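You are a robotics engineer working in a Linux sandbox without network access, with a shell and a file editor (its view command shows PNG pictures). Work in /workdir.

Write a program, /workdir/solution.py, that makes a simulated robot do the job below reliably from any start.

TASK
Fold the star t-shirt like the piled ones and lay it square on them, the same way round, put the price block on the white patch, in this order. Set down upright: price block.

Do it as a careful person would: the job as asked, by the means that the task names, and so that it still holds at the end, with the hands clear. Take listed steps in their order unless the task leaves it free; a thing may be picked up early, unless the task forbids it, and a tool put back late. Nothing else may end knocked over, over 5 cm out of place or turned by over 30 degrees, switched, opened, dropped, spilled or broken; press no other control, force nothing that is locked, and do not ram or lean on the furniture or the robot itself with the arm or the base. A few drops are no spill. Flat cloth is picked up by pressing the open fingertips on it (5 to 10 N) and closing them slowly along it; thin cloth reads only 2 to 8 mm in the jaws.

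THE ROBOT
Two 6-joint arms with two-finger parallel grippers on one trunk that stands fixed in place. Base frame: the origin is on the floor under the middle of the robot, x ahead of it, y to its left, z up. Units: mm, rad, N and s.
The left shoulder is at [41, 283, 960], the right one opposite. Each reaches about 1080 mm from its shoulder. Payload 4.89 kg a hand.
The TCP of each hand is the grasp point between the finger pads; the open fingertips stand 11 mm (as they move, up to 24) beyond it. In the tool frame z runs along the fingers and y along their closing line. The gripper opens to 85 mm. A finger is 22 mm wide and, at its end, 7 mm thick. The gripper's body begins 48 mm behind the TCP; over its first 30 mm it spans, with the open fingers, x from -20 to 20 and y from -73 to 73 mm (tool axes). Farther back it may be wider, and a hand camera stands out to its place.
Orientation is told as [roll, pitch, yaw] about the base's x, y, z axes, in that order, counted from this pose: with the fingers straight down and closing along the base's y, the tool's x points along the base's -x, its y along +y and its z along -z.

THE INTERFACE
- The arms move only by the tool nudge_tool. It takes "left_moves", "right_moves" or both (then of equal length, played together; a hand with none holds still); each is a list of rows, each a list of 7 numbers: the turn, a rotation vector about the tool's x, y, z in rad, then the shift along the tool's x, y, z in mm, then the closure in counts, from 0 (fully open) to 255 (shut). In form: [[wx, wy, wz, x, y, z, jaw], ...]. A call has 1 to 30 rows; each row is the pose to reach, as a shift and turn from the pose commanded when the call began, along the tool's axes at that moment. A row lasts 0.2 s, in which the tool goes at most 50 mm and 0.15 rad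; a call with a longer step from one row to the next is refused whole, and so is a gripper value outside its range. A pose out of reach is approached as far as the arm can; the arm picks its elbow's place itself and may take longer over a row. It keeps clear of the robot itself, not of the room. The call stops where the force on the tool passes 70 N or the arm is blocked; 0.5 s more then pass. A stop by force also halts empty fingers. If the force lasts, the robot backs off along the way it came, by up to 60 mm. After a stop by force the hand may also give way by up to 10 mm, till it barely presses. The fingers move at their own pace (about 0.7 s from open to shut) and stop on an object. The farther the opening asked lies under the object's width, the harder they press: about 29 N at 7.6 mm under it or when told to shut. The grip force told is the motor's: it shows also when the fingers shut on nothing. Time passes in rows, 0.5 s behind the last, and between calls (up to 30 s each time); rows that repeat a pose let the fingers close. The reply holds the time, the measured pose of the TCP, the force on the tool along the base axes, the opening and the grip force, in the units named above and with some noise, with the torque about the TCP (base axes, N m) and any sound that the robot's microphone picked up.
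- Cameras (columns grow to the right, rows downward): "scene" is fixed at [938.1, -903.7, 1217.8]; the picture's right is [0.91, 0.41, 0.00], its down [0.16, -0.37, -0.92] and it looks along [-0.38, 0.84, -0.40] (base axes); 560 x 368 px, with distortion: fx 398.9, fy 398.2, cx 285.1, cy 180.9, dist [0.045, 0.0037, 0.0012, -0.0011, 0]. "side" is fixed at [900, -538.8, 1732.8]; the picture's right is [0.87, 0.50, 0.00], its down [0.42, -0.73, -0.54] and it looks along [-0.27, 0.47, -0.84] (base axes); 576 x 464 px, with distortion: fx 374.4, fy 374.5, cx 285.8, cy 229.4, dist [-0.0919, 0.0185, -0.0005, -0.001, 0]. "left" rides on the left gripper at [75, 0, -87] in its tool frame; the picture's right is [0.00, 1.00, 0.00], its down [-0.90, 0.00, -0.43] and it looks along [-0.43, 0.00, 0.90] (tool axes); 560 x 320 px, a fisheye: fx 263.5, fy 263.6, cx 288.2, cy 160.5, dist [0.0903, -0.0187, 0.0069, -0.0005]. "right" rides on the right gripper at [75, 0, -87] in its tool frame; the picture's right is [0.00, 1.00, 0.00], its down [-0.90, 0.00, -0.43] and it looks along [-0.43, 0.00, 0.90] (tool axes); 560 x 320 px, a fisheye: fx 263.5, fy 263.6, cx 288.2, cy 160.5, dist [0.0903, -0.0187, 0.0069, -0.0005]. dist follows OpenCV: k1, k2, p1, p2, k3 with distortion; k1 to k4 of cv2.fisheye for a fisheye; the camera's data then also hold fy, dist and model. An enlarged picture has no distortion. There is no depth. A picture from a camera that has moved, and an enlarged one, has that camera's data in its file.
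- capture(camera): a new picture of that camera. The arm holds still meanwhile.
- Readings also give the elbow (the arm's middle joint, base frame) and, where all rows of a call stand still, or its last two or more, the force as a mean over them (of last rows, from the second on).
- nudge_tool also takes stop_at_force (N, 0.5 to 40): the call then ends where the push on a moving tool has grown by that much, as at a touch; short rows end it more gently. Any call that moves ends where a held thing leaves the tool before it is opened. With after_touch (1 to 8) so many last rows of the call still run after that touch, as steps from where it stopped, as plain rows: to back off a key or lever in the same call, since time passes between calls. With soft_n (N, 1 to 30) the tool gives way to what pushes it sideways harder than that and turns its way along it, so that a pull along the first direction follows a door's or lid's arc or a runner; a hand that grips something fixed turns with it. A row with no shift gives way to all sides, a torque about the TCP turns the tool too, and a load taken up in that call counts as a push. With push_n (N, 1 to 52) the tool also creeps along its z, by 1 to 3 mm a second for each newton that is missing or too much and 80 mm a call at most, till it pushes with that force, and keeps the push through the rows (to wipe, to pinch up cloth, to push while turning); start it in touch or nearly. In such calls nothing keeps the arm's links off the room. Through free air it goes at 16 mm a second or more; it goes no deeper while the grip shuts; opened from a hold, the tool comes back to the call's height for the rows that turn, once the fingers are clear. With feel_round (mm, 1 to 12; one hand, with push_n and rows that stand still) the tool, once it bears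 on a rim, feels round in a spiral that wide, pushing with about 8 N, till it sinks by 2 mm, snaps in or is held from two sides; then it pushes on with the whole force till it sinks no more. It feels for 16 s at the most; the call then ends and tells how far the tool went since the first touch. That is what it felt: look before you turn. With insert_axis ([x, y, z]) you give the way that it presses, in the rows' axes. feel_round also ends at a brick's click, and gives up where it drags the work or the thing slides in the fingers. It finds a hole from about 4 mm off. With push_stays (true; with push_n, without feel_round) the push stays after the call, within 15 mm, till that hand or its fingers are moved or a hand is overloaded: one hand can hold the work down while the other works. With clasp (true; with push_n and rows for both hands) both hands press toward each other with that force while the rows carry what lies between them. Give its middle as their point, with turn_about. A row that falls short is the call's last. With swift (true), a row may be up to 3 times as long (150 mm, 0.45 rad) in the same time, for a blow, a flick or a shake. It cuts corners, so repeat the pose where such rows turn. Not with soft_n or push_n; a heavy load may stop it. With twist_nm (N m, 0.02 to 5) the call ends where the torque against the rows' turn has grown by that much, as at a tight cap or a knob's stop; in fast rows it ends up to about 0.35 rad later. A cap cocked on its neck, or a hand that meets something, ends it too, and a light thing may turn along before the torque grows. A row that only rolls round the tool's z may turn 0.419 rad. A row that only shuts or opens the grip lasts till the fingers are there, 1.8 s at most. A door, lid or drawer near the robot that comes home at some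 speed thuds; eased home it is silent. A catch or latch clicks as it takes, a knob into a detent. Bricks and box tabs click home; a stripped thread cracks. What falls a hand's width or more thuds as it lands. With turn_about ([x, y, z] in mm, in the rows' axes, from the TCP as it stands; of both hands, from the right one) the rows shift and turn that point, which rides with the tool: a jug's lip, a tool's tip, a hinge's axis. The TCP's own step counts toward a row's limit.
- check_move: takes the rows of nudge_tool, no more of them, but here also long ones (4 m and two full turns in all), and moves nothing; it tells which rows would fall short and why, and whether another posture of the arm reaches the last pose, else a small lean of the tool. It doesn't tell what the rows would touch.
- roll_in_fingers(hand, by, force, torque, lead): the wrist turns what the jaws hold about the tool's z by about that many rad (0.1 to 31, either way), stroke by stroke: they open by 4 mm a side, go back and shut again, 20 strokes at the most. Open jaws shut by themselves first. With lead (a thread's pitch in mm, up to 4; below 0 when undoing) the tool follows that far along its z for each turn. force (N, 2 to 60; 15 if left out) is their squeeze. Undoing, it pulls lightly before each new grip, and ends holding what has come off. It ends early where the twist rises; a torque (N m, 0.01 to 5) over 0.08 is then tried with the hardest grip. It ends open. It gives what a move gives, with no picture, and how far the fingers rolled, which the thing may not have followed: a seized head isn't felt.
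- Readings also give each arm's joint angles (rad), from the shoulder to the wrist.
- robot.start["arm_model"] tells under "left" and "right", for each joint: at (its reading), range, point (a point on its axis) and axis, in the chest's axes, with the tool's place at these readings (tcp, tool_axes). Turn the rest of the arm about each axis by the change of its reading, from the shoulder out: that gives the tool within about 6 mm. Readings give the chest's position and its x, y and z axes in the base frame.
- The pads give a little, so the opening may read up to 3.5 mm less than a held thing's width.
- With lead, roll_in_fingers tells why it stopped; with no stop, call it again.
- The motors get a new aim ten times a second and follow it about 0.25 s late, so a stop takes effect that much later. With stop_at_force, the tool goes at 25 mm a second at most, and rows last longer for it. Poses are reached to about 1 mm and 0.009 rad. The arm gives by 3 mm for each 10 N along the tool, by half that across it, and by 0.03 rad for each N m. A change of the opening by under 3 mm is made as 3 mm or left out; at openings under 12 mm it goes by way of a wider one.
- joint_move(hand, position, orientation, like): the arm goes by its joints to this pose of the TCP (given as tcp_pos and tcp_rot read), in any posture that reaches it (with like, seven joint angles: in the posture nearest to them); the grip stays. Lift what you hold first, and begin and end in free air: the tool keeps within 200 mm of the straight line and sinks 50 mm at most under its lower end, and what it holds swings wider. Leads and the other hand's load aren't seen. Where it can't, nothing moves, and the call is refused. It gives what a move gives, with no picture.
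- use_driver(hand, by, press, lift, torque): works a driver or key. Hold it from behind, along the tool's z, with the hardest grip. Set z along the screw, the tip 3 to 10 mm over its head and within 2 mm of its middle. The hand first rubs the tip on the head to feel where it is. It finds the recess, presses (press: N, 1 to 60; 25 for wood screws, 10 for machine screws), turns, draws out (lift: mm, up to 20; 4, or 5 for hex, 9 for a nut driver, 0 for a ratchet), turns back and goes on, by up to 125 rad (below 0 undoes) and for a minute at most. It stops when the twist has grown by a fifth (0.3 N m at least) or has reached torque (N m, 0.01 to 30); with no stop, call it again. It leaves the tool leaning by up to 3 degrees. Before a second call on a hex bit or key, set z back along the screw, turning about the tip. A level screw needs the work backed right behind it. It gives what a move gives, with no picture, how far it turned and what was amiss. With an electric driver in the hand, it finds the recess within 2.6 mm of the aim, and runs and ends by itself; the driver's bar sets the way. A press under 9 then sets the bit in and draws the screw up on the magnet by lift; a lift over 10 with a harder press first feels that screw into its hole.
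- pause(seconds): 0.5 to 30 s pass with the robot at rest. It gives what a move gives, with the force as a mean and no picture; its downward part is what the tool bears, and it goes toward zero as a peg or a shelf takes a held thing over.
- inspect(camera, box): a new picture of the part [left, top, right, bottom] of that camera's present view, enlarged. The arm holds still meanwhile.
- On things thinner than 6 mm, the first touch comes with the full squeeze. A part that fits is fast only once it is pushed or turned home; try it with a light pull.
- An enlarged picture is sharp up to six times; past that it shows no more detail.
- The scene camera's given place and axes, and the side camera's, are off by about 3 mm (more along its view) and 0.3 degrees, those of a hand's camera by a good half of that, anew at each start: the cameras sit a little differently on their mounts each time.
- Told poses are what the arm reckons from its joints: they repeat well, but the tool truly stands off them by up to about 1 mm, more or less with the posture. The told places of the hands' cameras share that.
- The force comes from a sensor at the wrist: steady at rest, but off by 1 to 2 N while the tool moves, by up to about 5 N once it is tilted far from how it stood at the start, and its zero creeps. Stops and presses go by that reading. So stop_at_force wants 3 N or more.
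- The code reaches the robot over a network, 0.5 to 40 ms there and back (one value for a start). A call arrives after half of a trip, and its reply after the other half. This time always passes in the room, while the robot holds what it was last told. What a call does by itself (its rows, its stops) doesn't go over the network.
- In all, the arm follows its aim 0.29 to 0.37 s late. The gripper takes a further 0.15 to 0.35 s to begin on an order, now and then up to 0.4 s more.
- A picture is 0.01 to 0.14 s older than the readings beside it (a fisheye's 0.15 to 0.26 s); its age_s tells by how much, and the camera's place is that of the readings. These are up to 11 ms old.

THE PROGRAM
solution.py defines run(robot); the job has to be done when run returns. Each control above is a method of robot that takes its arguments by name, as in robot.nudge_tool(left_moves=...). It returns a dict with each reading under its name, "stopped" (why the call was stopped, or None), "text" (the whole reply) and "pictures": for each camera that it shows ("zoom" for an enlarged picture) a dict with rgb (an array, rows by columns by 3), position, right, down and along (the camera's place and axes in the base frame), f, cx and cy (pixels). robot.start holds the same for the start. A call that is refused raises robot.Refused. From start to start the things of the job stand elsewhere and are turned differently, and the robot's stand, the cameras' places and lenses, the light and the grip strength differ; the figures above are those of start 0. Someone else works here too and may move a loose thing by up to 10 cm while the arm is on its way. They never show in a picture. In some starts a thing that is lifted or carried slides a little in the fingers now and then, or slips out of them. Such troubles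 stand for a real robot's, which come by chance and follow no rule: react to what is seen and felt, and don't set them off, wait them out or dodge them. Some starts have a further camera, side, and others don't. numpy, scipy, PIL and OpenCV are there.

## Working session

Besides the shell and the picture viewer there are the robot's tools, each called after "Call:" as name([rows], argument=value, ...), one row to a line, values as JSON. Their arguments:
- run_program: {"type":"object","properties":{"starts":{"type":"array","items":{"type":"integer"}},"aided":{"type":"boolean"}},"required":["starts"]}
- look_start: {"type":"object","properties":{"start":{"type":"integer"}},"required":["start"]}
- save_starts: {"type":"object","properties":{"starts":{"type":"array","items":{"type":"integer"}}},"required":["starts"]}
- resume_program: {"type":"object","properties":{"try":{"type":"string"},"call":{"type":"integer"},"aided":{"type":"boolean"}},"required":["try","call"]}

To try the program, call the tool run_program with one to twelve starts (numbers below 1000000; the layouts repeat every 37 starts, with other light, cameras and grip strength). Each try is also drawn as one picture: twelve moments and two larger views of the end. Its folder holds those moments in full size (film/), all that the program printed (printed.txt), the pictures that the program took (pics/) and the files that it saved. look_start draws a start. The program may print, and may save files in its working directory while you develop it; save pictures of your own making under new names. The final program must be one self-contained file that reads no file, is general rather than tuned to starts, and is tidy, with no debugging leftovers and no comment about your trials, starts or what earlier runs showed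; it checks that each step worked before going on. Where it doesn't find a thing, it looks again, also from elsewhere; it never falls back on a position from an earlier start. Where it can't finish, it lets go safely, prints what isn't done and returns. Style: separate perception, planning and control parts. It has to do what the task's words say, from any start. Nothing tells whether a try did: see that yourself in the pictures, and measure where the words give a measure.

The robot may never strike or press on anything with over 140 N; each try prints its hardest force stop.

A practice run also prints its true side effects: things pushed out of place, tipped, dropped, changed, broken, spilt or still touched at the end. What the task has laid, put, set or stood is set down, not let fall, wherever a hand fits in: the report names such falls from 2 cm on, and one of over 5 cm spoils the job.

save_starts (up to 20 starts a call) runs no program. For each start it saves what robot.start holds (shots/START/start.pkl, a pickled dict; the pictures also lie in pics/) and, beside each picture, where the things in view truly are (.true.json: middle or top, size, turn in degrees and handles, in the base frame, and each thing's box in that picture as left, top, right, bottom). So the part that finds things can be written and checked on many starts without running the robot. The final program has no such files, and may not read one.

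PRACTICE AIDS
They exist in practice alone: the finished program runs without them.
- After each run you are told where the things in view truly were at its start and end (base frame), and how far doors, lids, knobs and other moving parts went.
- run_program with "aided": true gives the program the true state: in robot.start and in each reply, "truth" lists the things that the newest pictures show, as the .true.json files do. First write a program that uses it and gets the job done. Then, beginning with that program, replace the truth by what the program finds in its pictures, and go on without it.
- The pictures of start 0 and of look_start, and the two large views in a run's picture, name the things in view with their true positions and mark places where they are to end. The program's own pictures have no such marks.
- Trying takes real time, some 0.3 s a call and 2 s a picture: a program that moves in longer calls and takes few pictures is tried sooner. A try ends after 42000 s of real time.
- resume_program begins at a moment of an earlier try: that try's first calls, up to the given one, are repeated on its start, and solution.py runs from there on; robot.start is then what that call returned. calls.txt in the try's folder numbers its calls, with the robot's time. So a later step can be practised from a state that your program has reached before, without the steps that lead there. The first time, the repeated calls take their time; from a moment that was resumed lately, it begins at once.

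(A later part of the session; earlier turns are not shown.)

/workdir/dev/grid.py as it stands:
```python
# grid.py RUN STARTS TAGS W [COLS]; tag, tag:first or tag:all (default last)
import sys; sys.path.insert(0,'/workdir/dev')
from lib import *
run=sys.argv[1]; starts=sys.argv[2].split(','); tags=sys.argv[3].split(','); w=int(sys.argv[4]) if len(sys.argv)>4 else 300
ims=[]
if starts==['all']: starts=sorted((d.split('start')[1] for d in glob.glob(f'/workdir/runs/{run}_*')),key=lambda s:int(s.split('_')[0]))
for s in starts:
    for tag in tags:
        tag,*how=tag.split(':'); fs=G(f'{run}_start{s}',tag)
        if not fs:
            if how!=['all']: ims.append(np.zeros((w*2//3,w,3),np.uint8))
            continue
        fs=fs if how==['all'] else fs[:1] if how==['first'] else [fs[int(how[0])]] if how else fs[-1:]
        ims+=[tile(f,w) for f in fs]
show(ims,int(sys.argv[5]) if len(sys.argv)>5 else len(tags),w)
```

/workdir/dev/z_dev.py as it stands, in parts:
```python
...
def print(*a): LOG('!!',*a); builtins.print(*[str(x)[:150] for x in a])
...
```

```bash
cd /workdir/runs; for s in 3367 3371 3376 3373; do echo "--- $s"; grep -m1 -A9 'half waist' 021_start$s/log.txt | cut -c1-200; done; echo; echo ---3370; grep -m1 -B6 'arm was blocked' 021_start3370/log.txt | cut -c1-220;  echo ---3371; grep -m1 -B5 'arm was blocked' 021_start3371/log.txt | cut -c1-220; echo ---3372; grep -m1 -B12 'out of reach' 021_start3372/log.txt | cut -c1-420; echo ---3382; grep -m1 -B12 'out of reach' 021_start3382/log.txt | cut -c1-420
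```

```text
--- 3367
half waist [-4.6, -221.6] top 3.32 end -8.35 b -163.35 201.79
   t=149.6 r=1439 n=12 l:[687, 297, 928] F[-0.5, 0.5, 0.7] gap 34.4  
   t=152.1 r=1441 n=8 l:[684, 237, 835] F[0.0, 0.8, 0.6] gap 34.4 r:[676, 60, 833] F[-0.2, 0.4, 0.1] gap 42.5  
   t=153.4 r=1451 n=3 l:[684, 237, 768] F[-1.5, -1.1, 6.9] gap 34.7 r:[676, 60, 765] F[-1.0, -0.3, 4.9] gap 42.5  
   t=156.6 r=1516 n=9 l:[684, 238, 769] F[1.3, -1.2, 5.8] gap 7.1 r:[676, 60, 767] F[0.9, 1.5, 7.8] gap 5.3  
pinch True {'left': 0.3, 'right': 0.0}
tilts {'left': 0.3, 'right': 0.25}
   t=158.2 r=1548 n=12 l:[707, 239, 894] F[-0.6, 0.9, 0.4] gap 0.0 r:[699, 56, 894] F[-0.2, 0.1, -1.0] gap 4.7 stopped in row 5 (left hand): the held thing left the tool; the commanded pose is now the
!! The shirt is taken up anew: a move ended early: stopped in row 5 (left hand): the held thing left the tool; the commanded pose is now the measured one.
   t=161.5 r=1597 n=9 l:[708, 247, 1020] F[0.0, 1.1, 0.0] gap 60.8  
--- 3371
half waist [-7.1, -218.9] top 12.46 end 1.27 b -170.73 211.09
   t=153.8 r=1466 n=12 l:[739, 231, 928] F[-0.6, -0.2, -0.8] gap 34.0  
   t=156.1 r=1468 n=8 l:[734, 171, 836] F[-0.4, -0.5, -0.9] gap 34.0 r:[721, -1, 832] F[0.0, 0.1, 0.1] gap 42.0  
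   t=157.4 r=1479 n=3 l:[734, 171, 768] F[-1.0, -0.8, 5.3] gap 34.0 r:[722, -1, 765] F[0.0, 0.3, 6.1] gap 42.4  
   t=160.6 r=1551 n=9 l:[734, 172, 769] F[-1.3, -1.9, 6.3] gap 8.0 r:[721, -1, 767] F[2.8, 3.4, 8.6] gap 6.4  
pinch True {'left': 0.3, 'right': 0.0}
tilts {'left': 0.32, 'right': 0.25}
   t=162.4 r=1591 n=12 l:[770, 171, 916] F[-0.4, -0.8, -1.3] gap 0.0 r:[757, -7, 916] F[0.0, -0.1, -0.9] gap 6.0 stopped in row 6 (left hand): the held thing left the tool; the commanded pose is now t
!! The shirt is taken up anew: a move ended early: stopped in row 6 (left hand): the held thing left the tool; the commanded pose is now the measured one.
   t=165.7 r=1645 n=9 l:[770, 179, 1044] F[-0.2, -0.2, -1.1] gap 60.4  
--- 3376
half waist [-4.0, -219.9] top 7.17 end -0.59 b -175.86 193.34
   t=150.3 r=1528 n=12 l:[590, 179, 928] F[1.3, 0.0, 1.9] gap 34.0  
   t=152.6 r=1529 n=8 l:[587, 119, 836] F[0.7, 0.8, 2.1] gap 34.0 r:[579, -56, 832] F[0.2, -0.1, -0.7] gap 42.2  
   t=153.9 r=1540 n=3 l:[588, 118, 768] F[0.1, 0.2, 6.4] gap 34.0 r:[579, -57, 765] F[0.2, 0.3, 3.8] gap 42.2  
   t=157.2 r=1604 n=9 l:[588, 119, 768] F[1.8, -0.4, 6.8] gap 5.5 r:[578, -57, 767] F[1.2, 0.7, 6.3] gap 5.2  
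pinch True {'left': 0.3, 'right': 0.0}
tilts {'left': 0.3, 'right': 0.0}
   t=158.8 r=1635 n=12 l:[615, 121, 902] F[1.2, 1.9, 1.0] gap 0.0 r:[607, -61, 902] F[0.3, 0.4, -0.9] gap 5.2 stopped in row 5 (left hand): the held thing left the tool; the commanded pose is now the 
!! The shirt is taken up anew: a move ended early: stopped in row 5 (left hand): the held thing left the tool; the commanded pose is now the measured one.
   t=162.1 r=1686 n=9 l:[615, 129, 1028] F[1.2, 0.2, 1.1] gap 60.7  
--- 3373
half waist [-0.6, -218.6] top 9.01 end -0.01 b -172.6 201.27
   t=148.2 r=1620 n=11 l:[636, 286, 928] F[0.2, 0.0, -0.5] gap 34.4  
   t=150.4 r=1621 n=7 l:[636, 226, 836] F[0.2, -0.2, 0.0] gap 34.4 r:[638, 46, 834] F[-0.3, -0.5, 1.1] gap 42.2  
   t=151.6 r=1631 n=3 l:[636, 226, 768] F[-0.5, -0.6, 4.0] gap 34.8 r:[638, 47, 766] F[-0.6, -0.7, 7.1] gap 42.5  
   t=154.1 r=1677 n=9 l:[637, 226, 768] F[2.0, -0.3, 6.6] gap 3.7 r:[637, 46, 768] F[0.2, 0.8, 6.5] gap 5.5  
pinch True {'left': 0.3, 'right': 0.0}
tilts {'left': 0.3, 'right': 0.15}
   t=157.2 r=1729 n=12 l:[748, 231, 1144] F[-0.1, -0.8, -1.4] gap 3.3 r:[747, 45, 1145] F[0.1, 0.2, -0.3] gap 5.2  
tilts {'left': 0.35, 'right': 0.3}
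   t=162.6 r=1814 n=23 l:[670, -256, 1175] F[0.9, -0.2, -0.4] gap 3.0 r:[857, -268, 1176] F[-0.7, 0.4, 0.8] gap 3.7  

---3370
   t=63.3 r=526 n=3 l:[751, 134, 1176] F[1.6, -0.6, 0.3] gap 85.2  
   t=65.1 r=541 n=6 l:[559, 280, 1174] F[1.5, -0.4, 0.0] gap 85.2 r:[750, 8, 1329] F[0.3, -1.7, 1.1] gap 1.6  
   t=69.0 r=566 n=16 l:[678, 184, 991] F[0.7, -0.7, 1.0] gap 85.2  
   t=71.4 r=583 n=9 l:[582, 30, 990] F[2.1, 0.3, 0.7] gap 85.2  
   t=73.4 r=597 n=6 l:[606, 111, 864] F[1.1, -0.5, 0.8] gap 85.2  
TIP 2 [18.2, -1.8, -4.8] 478 [312.2, 478.2, 469.2, 18.2]
   t=75.5 r=615 n=12 l:[808, 29, 840] F[1.2, -0.9, 1.0] gap 80.3 stopped in row 7 (left hand): the arm was blocked; the commanded pose is now the measured  
---3371
   t=283.4 r=3033 n=14 l:[799, 38, 1326] F[-0.2, -1.1, -1.6] gap 2.0 r:[650, -292, 982] F[0.2, 0.5, 0.1] gap 85.2  
   t=288.1 r=3070 n=20 r:[729, -138, 992] F[-2.3, -2.1, -0.4] gap 85.2  
   t=290.7 r=3089 n=9 r:[629, 13, 992] F[-1.1, 3.1, 0.4] gap 85.2  
   t=292.7 r=3103 n=6 r:[654, -68, 842] F[-1.9, 1.3, 0.3] gap 85.2  
TIP 3 [44.6, -57.8, -0.4] 481 [253.6, 70.6, 378.6, 477.6]
   t=294.8 r=3119 n=12 r:[820, 41, 838] F[-2.4, 1.0, 0.0] gap 80.4 stopped in row 7 (right hand): the arm was blocked; the commanded pose is now the measured 
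---3372
   t=110.3 r=1103 n=9 l:[656, 380, 917] F[0.8, -0.2, -0.4] gap 45.2 r:[663, 4, 913] F[-0.1, 0.2, -1.0] gap 45.2  
== double_up
   t=113.7 r=1106 n=13 l:[759, 172, 1199] F[0.8, -0.1, 0.1] gap 85.2 r:[656, -221, 978] F[-0.8, 0.1, 0.5] gap 85.2  
   truth [[239, 620], [-5, 577], [63, 331], [367, 304], [123, 225]] 0.77 top 48.0
seek the star [([777, 4, 742], -91.3), '']
flat hem -409.95 [array([-213.        ,  140.36600617]), array([-213.        , -109.91849042])]
   t=117.3 r=1112 n=10 l:[923, 213, 837] F[0.5, 0.1, -0.4] gap 32.5 r:[672, 219, 832] F[-0.3, -0.1, 0.8] gap 31.6  
   t=119.3 r=1133 n=3 l:[923, 213, 767] F[0.5, -0.6, 2.1] gap 32.5 r:[672, 219, 766] F[-1.2, -0.6, 9.8] gap 32.0  
   t=123.5 r=1208 n=9 l:[923, 213, 768] F[0.5, -1.4, 6.8] gap 4.1 r:[673, 219, 768] F[-1.0, -0.8, 7.3] gap 4.4  
pinch True {'left': 0.0, 'right': 0.0}
   check left hand would fall short: row 9 (row 9: the arm would meet the other arm; short by 35.0 mm and 0.087 rad; another posture of the arm reaches the last pose)
tilts {'left': 0.1, 'right': 0.0}
   t=127.4 r=1278 n=17 l:[931, 101, 1010] F[0.8, -0.5, -0.9] gap 4.1 r:[684, 90, 1013] F[-0.2, -0.2, -0.3] gap 4.1  and out of reach, approached as far as the arm can: row 9 (row 9: the arm would meet the other arm; short by 12.0 mm and 0.035 rad)
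---3382
half waist [-3.8, -217.9] top 6.74 end -9.23 b -165.4 201.38
   t=154.1 r=1587 n=12 l:[733, 261, 930] F[0.4, -0.8, 0.3] gap 33.8  
   t=156.5 r=1589 n=8 l:[730, 202, 837] F[1.3, -0.1, -0.2] gap 33.8 r:[721, 28, 833] F[0.2, 0.5, -0.1] gap 42.5  
   t=157.8 r=1599 n=3 l:[731, 202, 769] F[0.4, -0.2, 5.9] gap 34.6 r:[722, 27, 766] F[-1.0, -0.5, 5.9] gap 42.5  
   t=161.1 r=1667 n=9 l:[731, 201, 769] F[2.1, -0.4, 7.2] gap 2.2 r:[721, 27, 768] F[0.8, 0.7, 7.5] gap 4.0  
pinch True {'left': 0.3, 'right': 0.0}
tilts {'left': 0.3, 'right': 0.3}
   t=164.4 r=1725 n=12 l:[840, 202, 1143] F[0.7, -2.5, -0.6] gap 2.2 r:[830, 18, 1142] F[-0.3, 1.4, -0.4] gap 4.0  
tilts {'left': 0.97, 'right': 0.3}
   t=170.4 r=1823 n=24 l:[763, -283, 1165] F[5.1, -1.5, -1.1] gap 2.2 r:[948, -293, 1171] F[-4.6, 0.0, 0.6] gap 3.6  
   t=173.3 r=1862 n=11 l:[764, -103, 974] F[3.1, -0.6, -0.6] gap 2.2 r:[949, -125, 974] F[-3.4, -0.4, 0.2] gap 3.6  
   t=176.3 r=1909 n=11 l:[764, -332, 826] F[2.9, -0.8, 0.3] gap 2.2 r:[954, -326, 833] F[-2.8, 0.1, -0.3] gap 3.6  
   t=179.2 r=1943 n=9 l:[735, -326, 902] F[1.6, -2.4, -0.5] gap 25.9 r:[954, -336, 940] F[-1.1, -0.6, -0.3] gap 25.6  and out of reach, approached as far as the arm can: row 8 (row 8: the arm would meet the other arm; short by 18.0 mm and 0.0 rad)
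```

```bash
cd /workdir; grep -h PILED runs/021_*/log.txt | cut -c1-260; python3 dev/grid.py 021 3373,3374,3376,3377,3378,3380 piled,near,right,end 300
```

```text
PILED 12.49 star [3.1, -5.0] 0.69 rim [-106.0, -101.0] [116.9, 95.5]
PILED truth [[-101, -87], [111, -84], [131, 77], [-90, 67]] None top 43.85 neck [119.8, 10.3] own [[101, -25], [92, -70], [44, -82], [38, -2]] pile [([3.0, 3.0], -1), ([13.0, 5.0], -4)]
PILED 14.66 star [-13.8, -7.7] 6.05 rim [-110.5, -98.6] [114.5, 98.5]
PILED truth [[-107, 75], [-100, -91], [124, -79], [121, 94]] None top 36.31 neck [87.5, 11.6] own [[115, 27], [69, -47], [22, 21], [-4, -11]] pile [([4.0, 2.0], -1), ([15.0, 6.0], -3)]
PILED 16.67 star [-3.8, -9.8] 4.61 rim [-110.9, -106.7] [111.5, 100.0]
PILED truth [[-104, 52], [-81, -111], [118, -78], [107, 94]] None top 43.07 neck [97.8, 5.7] own [[104, 18], [105, -56], [39, -65], [18, 0]] pile [([2.0, -1.0], -1), ([12.0, 1.0], -3)]
PILED 22.18 star [-0.1, -9.1] -2.98 rim [-107.5, -112.2] [119.2, 100.0]
PILED truth [[-72, 71], [-97, -106], [109, -92], [128, 69]] None top 49.5 neck [117.0, -0.9] own [[100, -10], [83, -102], [42, -91], [15, 32]] pile [([3.0, 0.0], -1), ([13.0, 5.0], -3)]
PILED 16.03 star [-3.8, -3.1] 1.08 rim [-106.0, -106.9] [119.0, 103.0]
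PILED truth [[-96, 63], [-92, -96], [121, -84], [124, 100]] None top 38.58 neck [102.2, 5.5] own [[119, 26], [90, -84], [17, 4], [23, -4]] pile [([2.0, 1.0], -1), ([12.0, 5.0], -3)]
PILED 16.56 star [-7.8, 3.0] -1.65 rim [-107.5, -93.5] [116.0, 105.1]
PILED truth [[-100, 64], [-102, -85], [117, -83], [110, 110]] None top 45.76 neck [100.2, 8.0] own [[128, 56], [89, -74], [26, -56], [35, -4]] pile [([4.0, -1.0], -1), ([14.0, 3.0], -3)]
```

View /workdir/tmp/s.jpg

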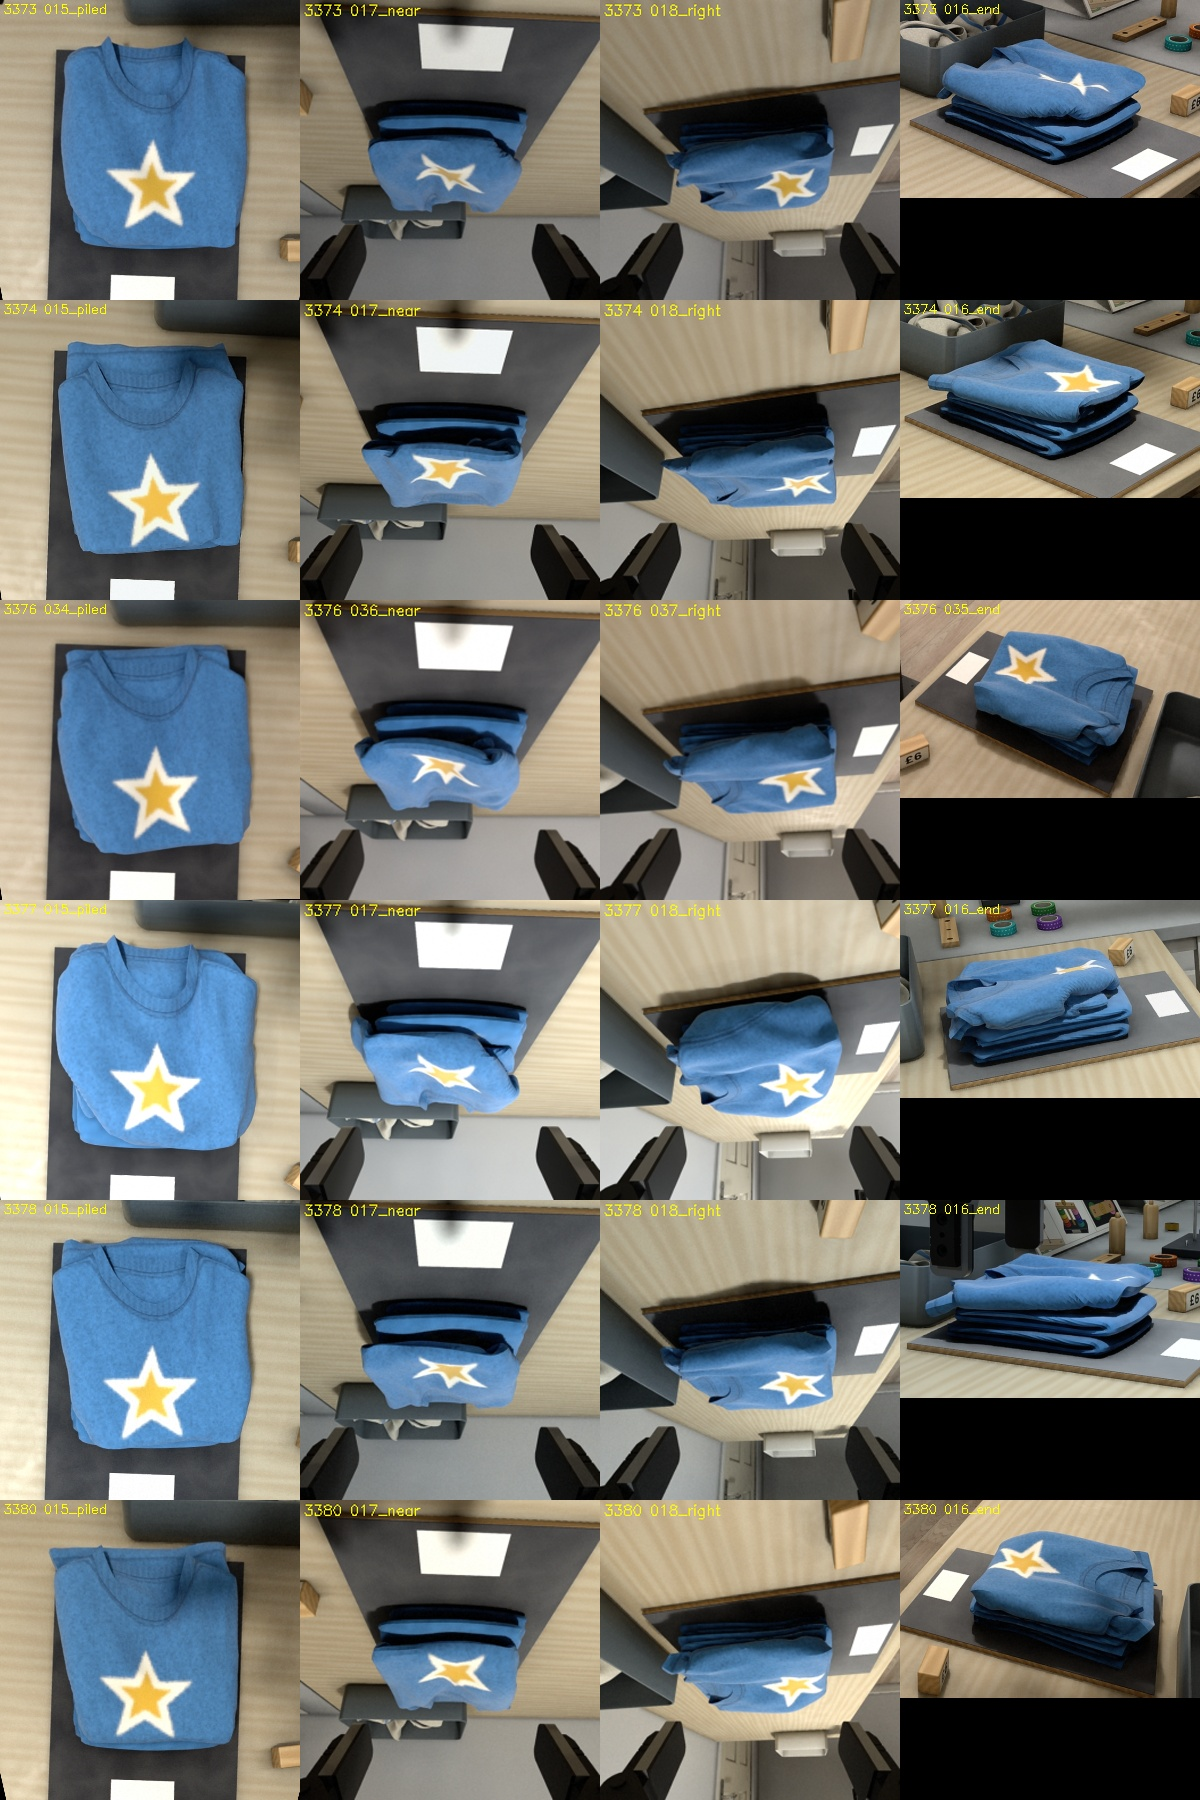

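```bash
cd /workdir; sed -n 88,150p dev/a8.py | cut -c1-260; grep -n "def pinch" -A22 dev/h2.py dev/h.py | cut -c1-240 | head -60
```

```text
    D={'left':tool_frame(T.angle,0),'right':tool_frame(T.angle+np.pi/2,0)}
    um=far(rig,T,V,380,Z+380,D,E+380); print('um',um)
    F=Frame((tip(rig,'left')+tip(rig,'right'))/2,bearing(tip(rig,'left')-tip(rig,'right'))-np.pi/2)
    rig.move(way(pair(rig,F,0,0,Z+150,W,{'left':D['left'],'right':tool_frame(d,tl)},0.2),pair(rig,T,um-60,V,Z+400,W,D,0.5),pair(rig,T,um,V,Z+400,368,D,0.6)),rest=3); W=368
    rig.move(way(pair(rig,T,um,V,Z+370,W,D,0.6),pair(rig,T,E+100,V,Z+70,W,D,0.4),pair(rig,T,E+20,V,Z+22,W,D,0.2)),speed=200)
    release(rig,HANDS,45)
    sil,t=shirt_view(rig,'left',T,(-60,340),(130,610),'C',others={'right':park(rig,T,'right')})
    S=find_star(sil.view,T.angle-np.pi/2)
    print('star',T.local(S.origin),np.degrees(S.angle-T.angle),S.local(np.array(t['own_corners']+[t['neck']])))
    r=sil.rim_in(S); hem=r[(abs(r[:,1])<95)&(r[:,0]<-300),0].mean(); mid=-219
    b=r[abs(r[:,0]-mid)<10,1]; lo,hi=max(b.min(),-160),min(b.max(),162); print('hem',hem,'mid edges',lo,hi)
    lo+=16
    while T.local(S.point(mid,lo))[0]<E+16: lo+=3
    qs={'left':S.point(mid,hi-18,Z+3),'right':S.point(mid-3,lo,Z+3)}; d=S.angle+np.pi/2; off=(hi-18+lo)/2
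    tilt=pinch(rig,{h:(qs[h],d,32,0,h=='right',0) for h in HANDS})
    W=dist(*qs.values())+6; m=(qs['left']+qs['right'])/2
    def held(F,a,z,s=1): return {h:(F.point(a,k*W/2,Z+z),tool_frame(F.angle+np.pi/2,tilt[h]*(1-s))) for h,k in SIDE.items()}
    F=Frame(m,S.angle); G=Frame(T.point(E+178+off,440),T.angle-np.pi/2)
    rig.move(way({h:lean(rig,h,*x) for h,x in held(F,0,60,0).items()}),speed=200)
    w=duo(rig,[held(F,60,250,0.5),held(G,260,255),held(G,245,215),held(G,85,60),held(G,0,20)])
    rig.move({h:x[:2] for h,x in w.items()},speed=200,rest=4)
    rig.move({h:x[2:] for h,x in w.items()},speed=170)
    back_off(rig); B=-95
    for attempt in range(2):
        sil,t=shirt_view(rig,'left',T,(-60,330),(150,520),'half',others={'right':park(rig,T,'right')},z=Z+3)
        S=find_star(sil.view,T.angle-np.pi/2); r=sil.rim_in(S)
        e=r[(r[:,0]<-185)&(abs(r[:,1])<110)]; sl,ic=np.polyfit(e[:,1],e[:,0],1); fold=ic+sl*B
        end=r[(r[:,0]>-100)&(abs(r[:,1]+112)<11),0].max()
        print('half',np.degrees(S.angle-T.angle),'fold',ic,sl,'end',end,'truth',S.local(np.array(t['own_corners']+[t['neck']])))
        A={'left':fold+20,'right':VAR['a']}; qs={h:S.point(A[h],B,Z+5) for h in HANDS}; dd={'left':0,'right':VAR['obl']}
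        rig.move({'left':[lean(rig,'left',at_height(qs['left']+T.v*60,Z+170),tool_frame(S.angle,0.3),34)]})
        tilt=pinch(rig,{'left':(qs['left'],S.angle,34,0,1,0.3),'right':(qs['right'],S.angle+dd['right'],VAR['span'],2.5+attempt,-1,0)})
        at={h:rig.aim[h] for h in HANDS}
        try: rig.move({'right':[(at['right'][0]+UP*25-S.u*8,),(at['right'][0]+UP*70-S.u*30,)],'left':[(at['left'][0]+UP*15,),(at['left'][0]+UP*30,)]},speed=120,rest=2)
        except Trouble as e: print(e)
        pic=rig.capture('right'); print('PINCH gaps',rig.gap('left'),rig.gap('right'),S.local(np.array(TEE(rig)['own_corners']))); SAVE('peel',pics=[pic],S=S)
        if rig.gap('right')>3.6 and rig.holds('left') or attempt: break
        rig.move({h:[(at[h][0]+UP*20,),(at[h][0]+UP*4,)] for h in HANDS},speed=120); back_off(rig,40)
    P=pile_frame(T); top=788; W=dist(*qs.values())+5; un=ic/2+(A['left']-ic)-3
    te=least_tilt(rig,'left',P.point(un,-78,top),P.angle,0.3); te=0.7 if te is None else min(te,0.7); print('te',te)
    def at(F,u,v,z,s=1,te=0): return {h:(F.point(u+W*(h=='right'),v,z),tool_frame(F.angle+dd[h]*(1-s*VAR['untwist']),tilt[h]*(1-s)+s*te*(h=='left'))) for h in HANDS}
    H=top+365; F0=Frame(qs['left'],S.angle); rows=[at(F0,0,0,Z+90,0),at(F0,0,70,Z+220,0),at(F0,0,110,H-30,0)]
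    rig.move(duo(rig,rows),speed=200); m0=F0.point(W/2,110); m1=P.point(un+W/2,-65)
    def steps(te): return [at(Frame(m0+s*(m1-m0),S.angle+s*wrap(P.angle-S.angle)),-W/2,0,H,s,te) for s in np.arange(1,7)/6]+[at(P,un,v,top+z,1,te) for v,z in((-65,335),(104,168),*VAR['stroke'],(-78,24))]
    w=duo(rig,steps,((0,0.3,te),(0.2,0.3,0.3),(0.35,0.3,0.15),(0.55,0.4,0),(0.8,0.5,0)))
    rig.move({k:x[:6] for k,x in w.items()},speed=200,rest=6); TEE(rig,('scene',))
    pts=[P.point(a,b,Z+c) for a in(-130,130) for b in(-130,130) for c in(0,430)]; snap(rig,'over',pts)
    pts=[P.point(a,b,Z+c) for a in(-130,130) for b in(-130,130) for c in(0,260)]
    rig.move({k:x[6:8] for k,x in w.items()},speed=150,rest=1); snap(rig,'rev',pts)
    rig.move({k:x[8:] for k,x in w.items()},speed=150); snap(rig,'laid',pts)
    back_off(rig,26)
    finish(rig,T,P,top)
def survey(rig,T,th):
    rig.move({'right':[([510,-200,1310],tool_frame(0,0.2),85)],'left':[([510,400,1310],tool_frame(0,0.2),85)]},rest=2)
    pics=[rig.capture('right'),rig.capture('left')]; SAVE('survey',pics=pics,truth=rig.state['truth'])
    U=Frame(th['white tub']['centre'],T.angle)
    pts={'right':[T.point(a,b,Z+30) for a in(-70,310) for b in(-280,140)],'left':[U.point(a,b,Z+40) for a in(-190,190) for b in(-190,190)]}
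    rig.move({h:[view_pose(rig,h,pts[h],T.angle)] for h in HANDS},rest=2)
    for h in HANDS:
        pic=rig.capture(h); t=rig.state['truth']; SAVE('near_'+h,pics=[pic,rig.enlarge(h,pic,pts[h])],truth=t)
def tidy(rig,T,th):
    tub=th['white tub']; c=np.array(tub['centre']); a=T.angle+wrap(np.radians(tub['yaw']+90)-T.angle,np.pi); U=Frame(c,a)
    g=U.point(0,-133,Z+72); U2=Frame(T.point(max(130,min(200,T.local(c)[0])),785),T.angle); g2=U2.point(0,-133,Z+72)
```

```bash
cd /workdir/runs; python3 - <<'E'
import glob,re
for f in sorted(glob.glob('01[9]*/log.txt')+glob.glob('021*/log.txt')):
    L=open(f).read().split('\n')
    for i,l in enumerate(L):
        if l.startswith('half waist'):
            print(f[:13],l[11:70],'|',re.findall(r'F(\[.*?\]) gap ([\d.]+)',L[i+3]),re.findall(r'gap ([\d.]+)',L[i+4]),re.findall(r'gap ([\d.]+)',L[i+7]),'LOST' if 'left the' in L[i+7] else '')
E
grep -l "left the tool" 01[4-7]*/log.txt; grep -h "left the tool" 01[4-7]*/log.txt | cut -c1-200; grep -h -i "^peel\|^pinch\|^side" 017*/log.txt | head -30
```

```text
019_start3330 [-3.2, -217.6] top 4.12 end 2.63 b -194.19 209.0 | [('[-1.8, 0.2, 3.8]', '34.0'), ('[-0.7, 0.0, 6.3]', '42.3')] ['5.6', '5.3'] ['2.0', '5.3'] 
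019_start3332 [-2.5, -215.1] top 13.2 end 8.21 b -168.34 196.39 | [('[0.1, -0.2, 1.0]', '34.3'), ('[-1.3, -0.8, 5.9]', '42.0')] ['5.2', '3.8'] ['4.9', '3.8'] 
019_start3339 [-0.4, -215.5] top 9.36 end -2.95 b -178.9 181.47 | [('[-0.5, -0.3, 4.3]', '34.4'), ('[0.2, -1.6, 3.9]', '42.4')] ['6.4', '4.8'] ['2.4', '4.8'] 
019_start3344 [-2.0, -219.4] top 0.43 end -13.94 b -190.2 211.59 | [('[-3.3, -0.2, 4.9]', '34.0'), ('[-0.3, 0.8, 6.0]', '42.0')] ['4.8', '3.6'] ['4.0', '3.6'] 
021_start3367 [-4.6, -221.6] top 3.32 end -8.35 b -163.35 201.79 | [('[-1.5, -1.1, 6.9]', '34.7'), ('[-1.0, -0.3, 4.9]', '42.5')] ['7.1', '5.3'] ['0.0', '4.7'] LOST
021_start3371 [-7.1, -218.9] top 12.46 end 1.27 b -170.73 211.09 | [('[-1.0, -0.8, 5.3]', '34.0'), ('[0.0, 0.3, 6.1]', '42.4')] ['8.0', '6.4'] ['0.0', '6.0'] LOST
021_start3373 [-0.6, -218.6] top 9.01 end -0.01 b -172.6 201.27 | [('[-0.5, -0.6, 4.0]', '34.8'), ('[-0.6, -0.7, 7.1]', '42.5')] ['3.7', '5.5'] ['3.3', '5.2'] 
021_start3374 [-1.4, -211.8] top 17.67 end 9.21 b -198.4 199.17 | [('[0.4, -0.7, 4.8]', '34.0'), ('[-1.1, -0.9, 7.2]', '42.9')] ['4.3', '4.3'] ['4.1', '4.3'] 
021_start3376 [-4.0, -219.9] top 7.17 end -0.59 b -175.86 193.34 | [('[0.1, 0.2, 6.4]', '34.0'), ('[0.2, 0.3, 3.8]', '42.2')] ['5.5', '5.2'] ['0.0', '5.2'] LOST
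021_start3376 [-4.0, -221.1] top 2.98 end -0.51 b -179.94 204.89 | [('[-0.7, 0.4, 8.6]', '34.4'), ('[-0.7, -0.7, 4.4]', '42.2')] ['4.1', '5.2'] ['3.7', '4.8'] 
021_start3377 [-2.3, -219.5] top 3.64 end -12.87 b -164.37 195.61 | [('[-1.4, -1.3, 4.4]', '34.4'), ('[-0.7, -0.7, 5.2]', '42.4')] ['4.4', '4.8'] ['4.0', '4.8'] 
021_start3378 [-3.6, -216.9] top 14.13 end 1.63 b -194.17 209.6 | [('[-0.2, -1.0, 2.1]', '34.0'), ('[-0.4, -0.1, 7.7]', '42.5')] ['6.0', '4.8'] ['2.8', '4.8'] 
021_start3380 [-2.9, -214.7] top 10.31 end 2.82 b -176.77 205.3 | [('[-1.3, -0.2, 6.4]', '34.6'), ('[-1.0, -1.0, 5.2]', '41.9')] ['4.5', '4.5'] ['3.8', '4.5'] 
021_start3382 [-3.8, -217.9] top 6.74 end -9.23 b -165.4 201.38 | [('[0.4, -0.2, 5.9]', '34.6'), ('[-1.0, -0.5, 5.9]', '42.5')] ['2.2', '4.0'] ['2.2', '4.0'] 
014_start2113/log.txt
   t=123.1 r=2115 n=23 l:[670, 91, 891] F[-0.6, 0.5, 1.9] gap 0.0/16.3 r:[839, 92, 894] F[1.1, 0.3, -0.4] gap 3.2/30.8 stopped in row 5 (left hand): the held thing left the tool; the commanded pose is
<run_path>.Trouble: a move ended early: stopped in row 5 (left hand): the held thing left the tool; the commanded pose is now the measured one
pinch tilt {'right': np.float64(0.0)}
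pinch tilt {'left': np.float64(0.0), 'right': np.float64(0.0)}
pinch tilt {'left': np.float64(0.3), 'right': np.float64(0.0)}
PINCH gaps 2.7 3.6 [[-28.2, 133.2], [-60.0, -118.4], [-89.9, -126.9], [-126.9, 174.5]]
pinch tilt {'left': np.float64(0.3), 'right': np.float64(0.0)}
PINCH gaps 3.9 3.6 [[-21.6, 132.9], [-58.4, -125.2], [-84.8, -109.9], [-121.2, 188.2]]
pinch tilt {'right': np.float64(0.0)}
pinch tilt {'right': np.float64(0.0)}
pinch tilt {'left': np.float64(0.0), 'right': np.float64(0.0)}
pinch tilt {'left': np.float64(0.3), 'right': np.float64(0.0)}
PINCH gaps 3.2 4.1 [[-23.0, 124.3], [-70.9, -120.7], [-80.9, -139.7], [-119.0, 163.3]]
pinch tilt {'right': np.float64(0.0)}
pinch tilt {'left': np.float64(0.0), 'right': np.float64(0.0)}
pinch tilt {'left': np.float64(0.3), 'right': np.float64(0.0)}
PINCH gaps 2.8 3.1 [[-27.7, 143.7], [-54.4, -117.1], [-95.6, -145.3], [-130.5, 171.9]]
pinch tilt {'left': np.float64(0.3), 'right': np.float64(0.0)}
PINCH gaps 3.1 3.6 [[-32.0, 148.2], [-56.9, -118.5], [-91.0, -135.3], [-136.0, 182.7]]
pinch tilt {'right': np.float64(0.0)}
pinch tilt {'left': np.float64(0.0), 'right': np.float64(0.0)}
pinch tilt {'left': np.float64(0.3), 'right': np.float64(0.0)}
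PINCH gaps 3.2 3.2 [[-36.8, 150.9], [-56.8, -105.3], [-103.2, -114.7], [-124.7, 201.5]]
pinch tilt {'left': np.float64(0.3), 'right': np.float64(0.0)}
PINCH gaps 3.6 5.1 [[-32.5, 160.1], [-50.1, -95.8], [-101.4, -107.5], [-122.4, 211.8]]
pinch tilt {'right': np.float64(0.05)}
pinch tilt {'left': np.float64(0.0), 'right': np.float64(0.0)}
pinch tilt {'left': np.float64(0.3), 'right': np.float64(0.0)}
PINCH gaps 3.2 4.4 [[-34.7, 137.7], [-49.0, -119.2], [-106.1, -97.8], [-122.9, 162.7]]
pinch tilt {'right': np.float64(0.1)}
pinch tilt {'left': np.float64(0.0), 'right': np.float64(0.0)}
pinch tilt {'left': np.float64(0.3), 'right': np.float64(0.0)}
```

```bash
cd /workdir; sed -n 1,62p dev/a8.py | cut -c1-240; grep -A8 -m1 "^half" runs/017_start2888/log.txt | cut -c1-220
```

```text
def back_off(rig,gap=22,back=35,up=100):
    p={h:rig.aim[h] for h in HANDS}
    rig.move({h:[(q+UP*0.5,None,gap),(q,),(q+UP*0.5,),(q-R[:,2]*back,),lean(rig,h,q-R[:,2]*(back-24)+UP*up,R,gap)] for h,(q,R) in p.items()},speed=150)
def shirt_view(rig,h,T,ur,vr,tag,others={},z=Z):
    pts=[T.point(a,b,z) for a in ur for b in vr]
    try: rig.move({h:[view_pose(rig,h,pts,T.angle)],**others},rest=1)
    except Trouble as e: print('VIEW SHORT',e)
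    pic=rig.capture(h); t=[x for x in rig.state['truth'] if 'star' in x['name']]
    zm=rig.enlarge(h,pic,pts,25)
    t=t[0] if t else TEE(rig)
    print(tag,np.round(T.local(np.array(t['own_corners']+[t['neck']]))).astype(int).tolist(),np.array(t['own_corners'])[:,2]-Z,t['lies_open'],'top',t['top_z']-Z)
    SAVE(tag,pics=[pic,zm],truth=t,T=T)
    v=TopView(zm,T,(ur[0]-25,ur[1]+25),(vr[0]-15,vr[1]+25),z+5)
    return Silhouette(v,blueness(v.rgb)>0.15),t
def pile_frame(T):
    pile=max((x for x in TRUEALL() if x['name'].startswith('folded')),key=lambda x:x['centre'][2])
    return Frame(pile['centre'],T.angle+wrap(np.radians(pile['yaw']+90)-T.angle,np.pi))
def finish(rig,T,P,top):
    sil,t=shirt_view(rig,'right',P,(-140,140),(-120,120),'piled',z=top+10,others={'left':park(rig,T,'left')}); print('piled',P.local(np.array(t['corners'])),[(x['centre'],x['yaw']) for x in rig.state['truth'] if 'folded' in x['name']],P.ori
    snap(rig,'end',[P.point(a,b,Z+c) for a in(-130,130) for b in(-110,110) for c in(0,80)])
def tilts(rig,T,qs,out,far_hand):
    near=OTHER[far_hand]; tl=grip_frame(rig,far_hand,qs[far_hand],out,T,near=T.angle)[2]
    extra=0.35 if dist(*qs.values())<220 else 0
    return {far_hand:tl,near:max(tl+extra if extra else 0,grip_frame(rig,near,qs[near],out,T,near=T.angle)[2])}


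def hang_spot(rig,T):
    p=T.point(110,300)
    while p[0]<720: p=p+10*T.u
    while rig.arm['right'].radius(p)>950: p=p+10*unit(T.point(0,-150)-p)
    return p
def clear(rig,w):
    paths=rig.route(w); n=len(next(iter(paths.values()))); ks=np.linspace(n-1,0,min(n,30)).round().astype(int)[::-1]
    txt=rig.robot.check_move(**{h+'_moves':rig._rows(h,[x[k] for k in ks]) for h,x in paths.items()})['text']
    if 'short' in txt: print('  check',txt[:200])
    return 'short' not in txt
HANG=[0]
def regrasp(rig,hold,spot,length):
    free=OTHER[hold]; top=tip(rig,hold); low=at_height(spot,top[2]-length)
    d=rig.arm[free].outward(spot); s=SIDE[free]
    for attempt in range(3):
        pics=[]; ts=[]
        for a in (-0.55*s,0.45*s,0):
            rig.move({free:[look_pose(rig,free,low,300,0.0,d+a)]},rest=2)
            pics.append(rig.capture(free)); ts.append(TEE(rig,(free,'scene','side')))
            if len(pics)>1: low=at_height(spot,lowest_tip(pics,top,Z+25)[2])
        g=lowest_tip(pics,top,Z+25); oc=np.array(ts[-1]['own_corners']); i=int(np.linalg.norm(oc-g,axis=1).argmin())
        print('TARGET',i,int(oc[:,2].argmin()),g-oc[i],dist(top,g)); HANG[0]=dist(top,g); g=g+15*UP
        R=tool_frame(d,1.3); SAVE('hang',pics=pics,truth=ts,top=top,free=free,target=i)
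        rig.move({free:[(g-R[:,2]*110-UP*45,R,80),(g+R[:,2]*2-UP*28,R),(g+R[:,2]*2,R),(g-R[:,2]*3,R,0)]},rest=4)
        if rig.holds(free): return i
        rig.move({free:[(g-R[:,2]*6,R,70),(g-R[:,2]*120,)]})
    raise Trouble('missed')
def duo(rig,steps_,spreads=((0,0),(0.3,0.2),(0.55,0.35),(0.8,0.5))):
    for sp in spreads:
        steps=steps_(sp[2]) if len(sp)>2 else steps_
        try: w={h:[lean(rig,h,s[h][0],turn([-sp[0] if h=='left' else sp[1],0,0])@s[h][1]) for s in steps] for h in HANDS}
        except Trouble as e: print('duo',sp,e); continue
        if clear(rig,w): print('duo',sp,[round(float(np.arccos(-w[h][-1][1][2,2])),2) for h in HANDS]); return w
    raise Trouble('no clear way')
def least_tilt(rig,h,q,d,start=0.0):
    s=1 if np.cos(rig.arm[h].outward(q)-d)>0 else -1
half [[276, 252], [8, 291], [-35, 296], [298, 345], [126, 231]] [2.0, 2.0, 1.0, 8.0] 0.49 top 42.0
half -90.96 fold -230.42 -0.0 end -28.0 truth [[-33.6, 155.1], [-68.1, -113.5], [-72.4, -156.6], [-126.9, 175.5], [-10.1, 5.4]]
   t=113.5 r=1568 n=12 l:[683, 302, 927] F[0.0, -0.3, 0.5] gap 33.9/0.1  
pinch tilt {'left': np.float64(0.3), 'right': np.float64(0.0)}
   t=115.9 r=1570 n=8 l:[683, 242, 834] F[0.0, 0.4, 0.2] gap 33.9/0.0 r:[678, 52, 831] F[0.2, -0.1, 0.5] gap 41.1/0.1  
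   t=117.2 r=1585 n=3 l:[683, 242, 768] F[-1.6, 0.0, 9.2] gap 34.5/1.3 r:[679, 52, 765] F[-0.5, 0.5, 6.2] gap 41.7/0.3  
   t=119.6 r=1647 n=9 l:[683, 243, 768] F[-0.2, -2.2, 7.6] gap 2.7/26.8 r:[678, 51, 767] F[0.1, 1.7, 7.8] gap 3.6/26.9  
   t=121.7 r=1701 n=7 r:[677, 81, 833] F[0.6, 0.4, -0.1] gap 3.6/26.7 l:[682, 243, 796] F[-1.1, 0.4, 0.8] gap 2.7/26.3  
   truth [[908, 50, 742], [657, 86, 789], [649, 116, 761], [951, 148, 748]] [752.0, 48.0, 771.0] 0.43
```

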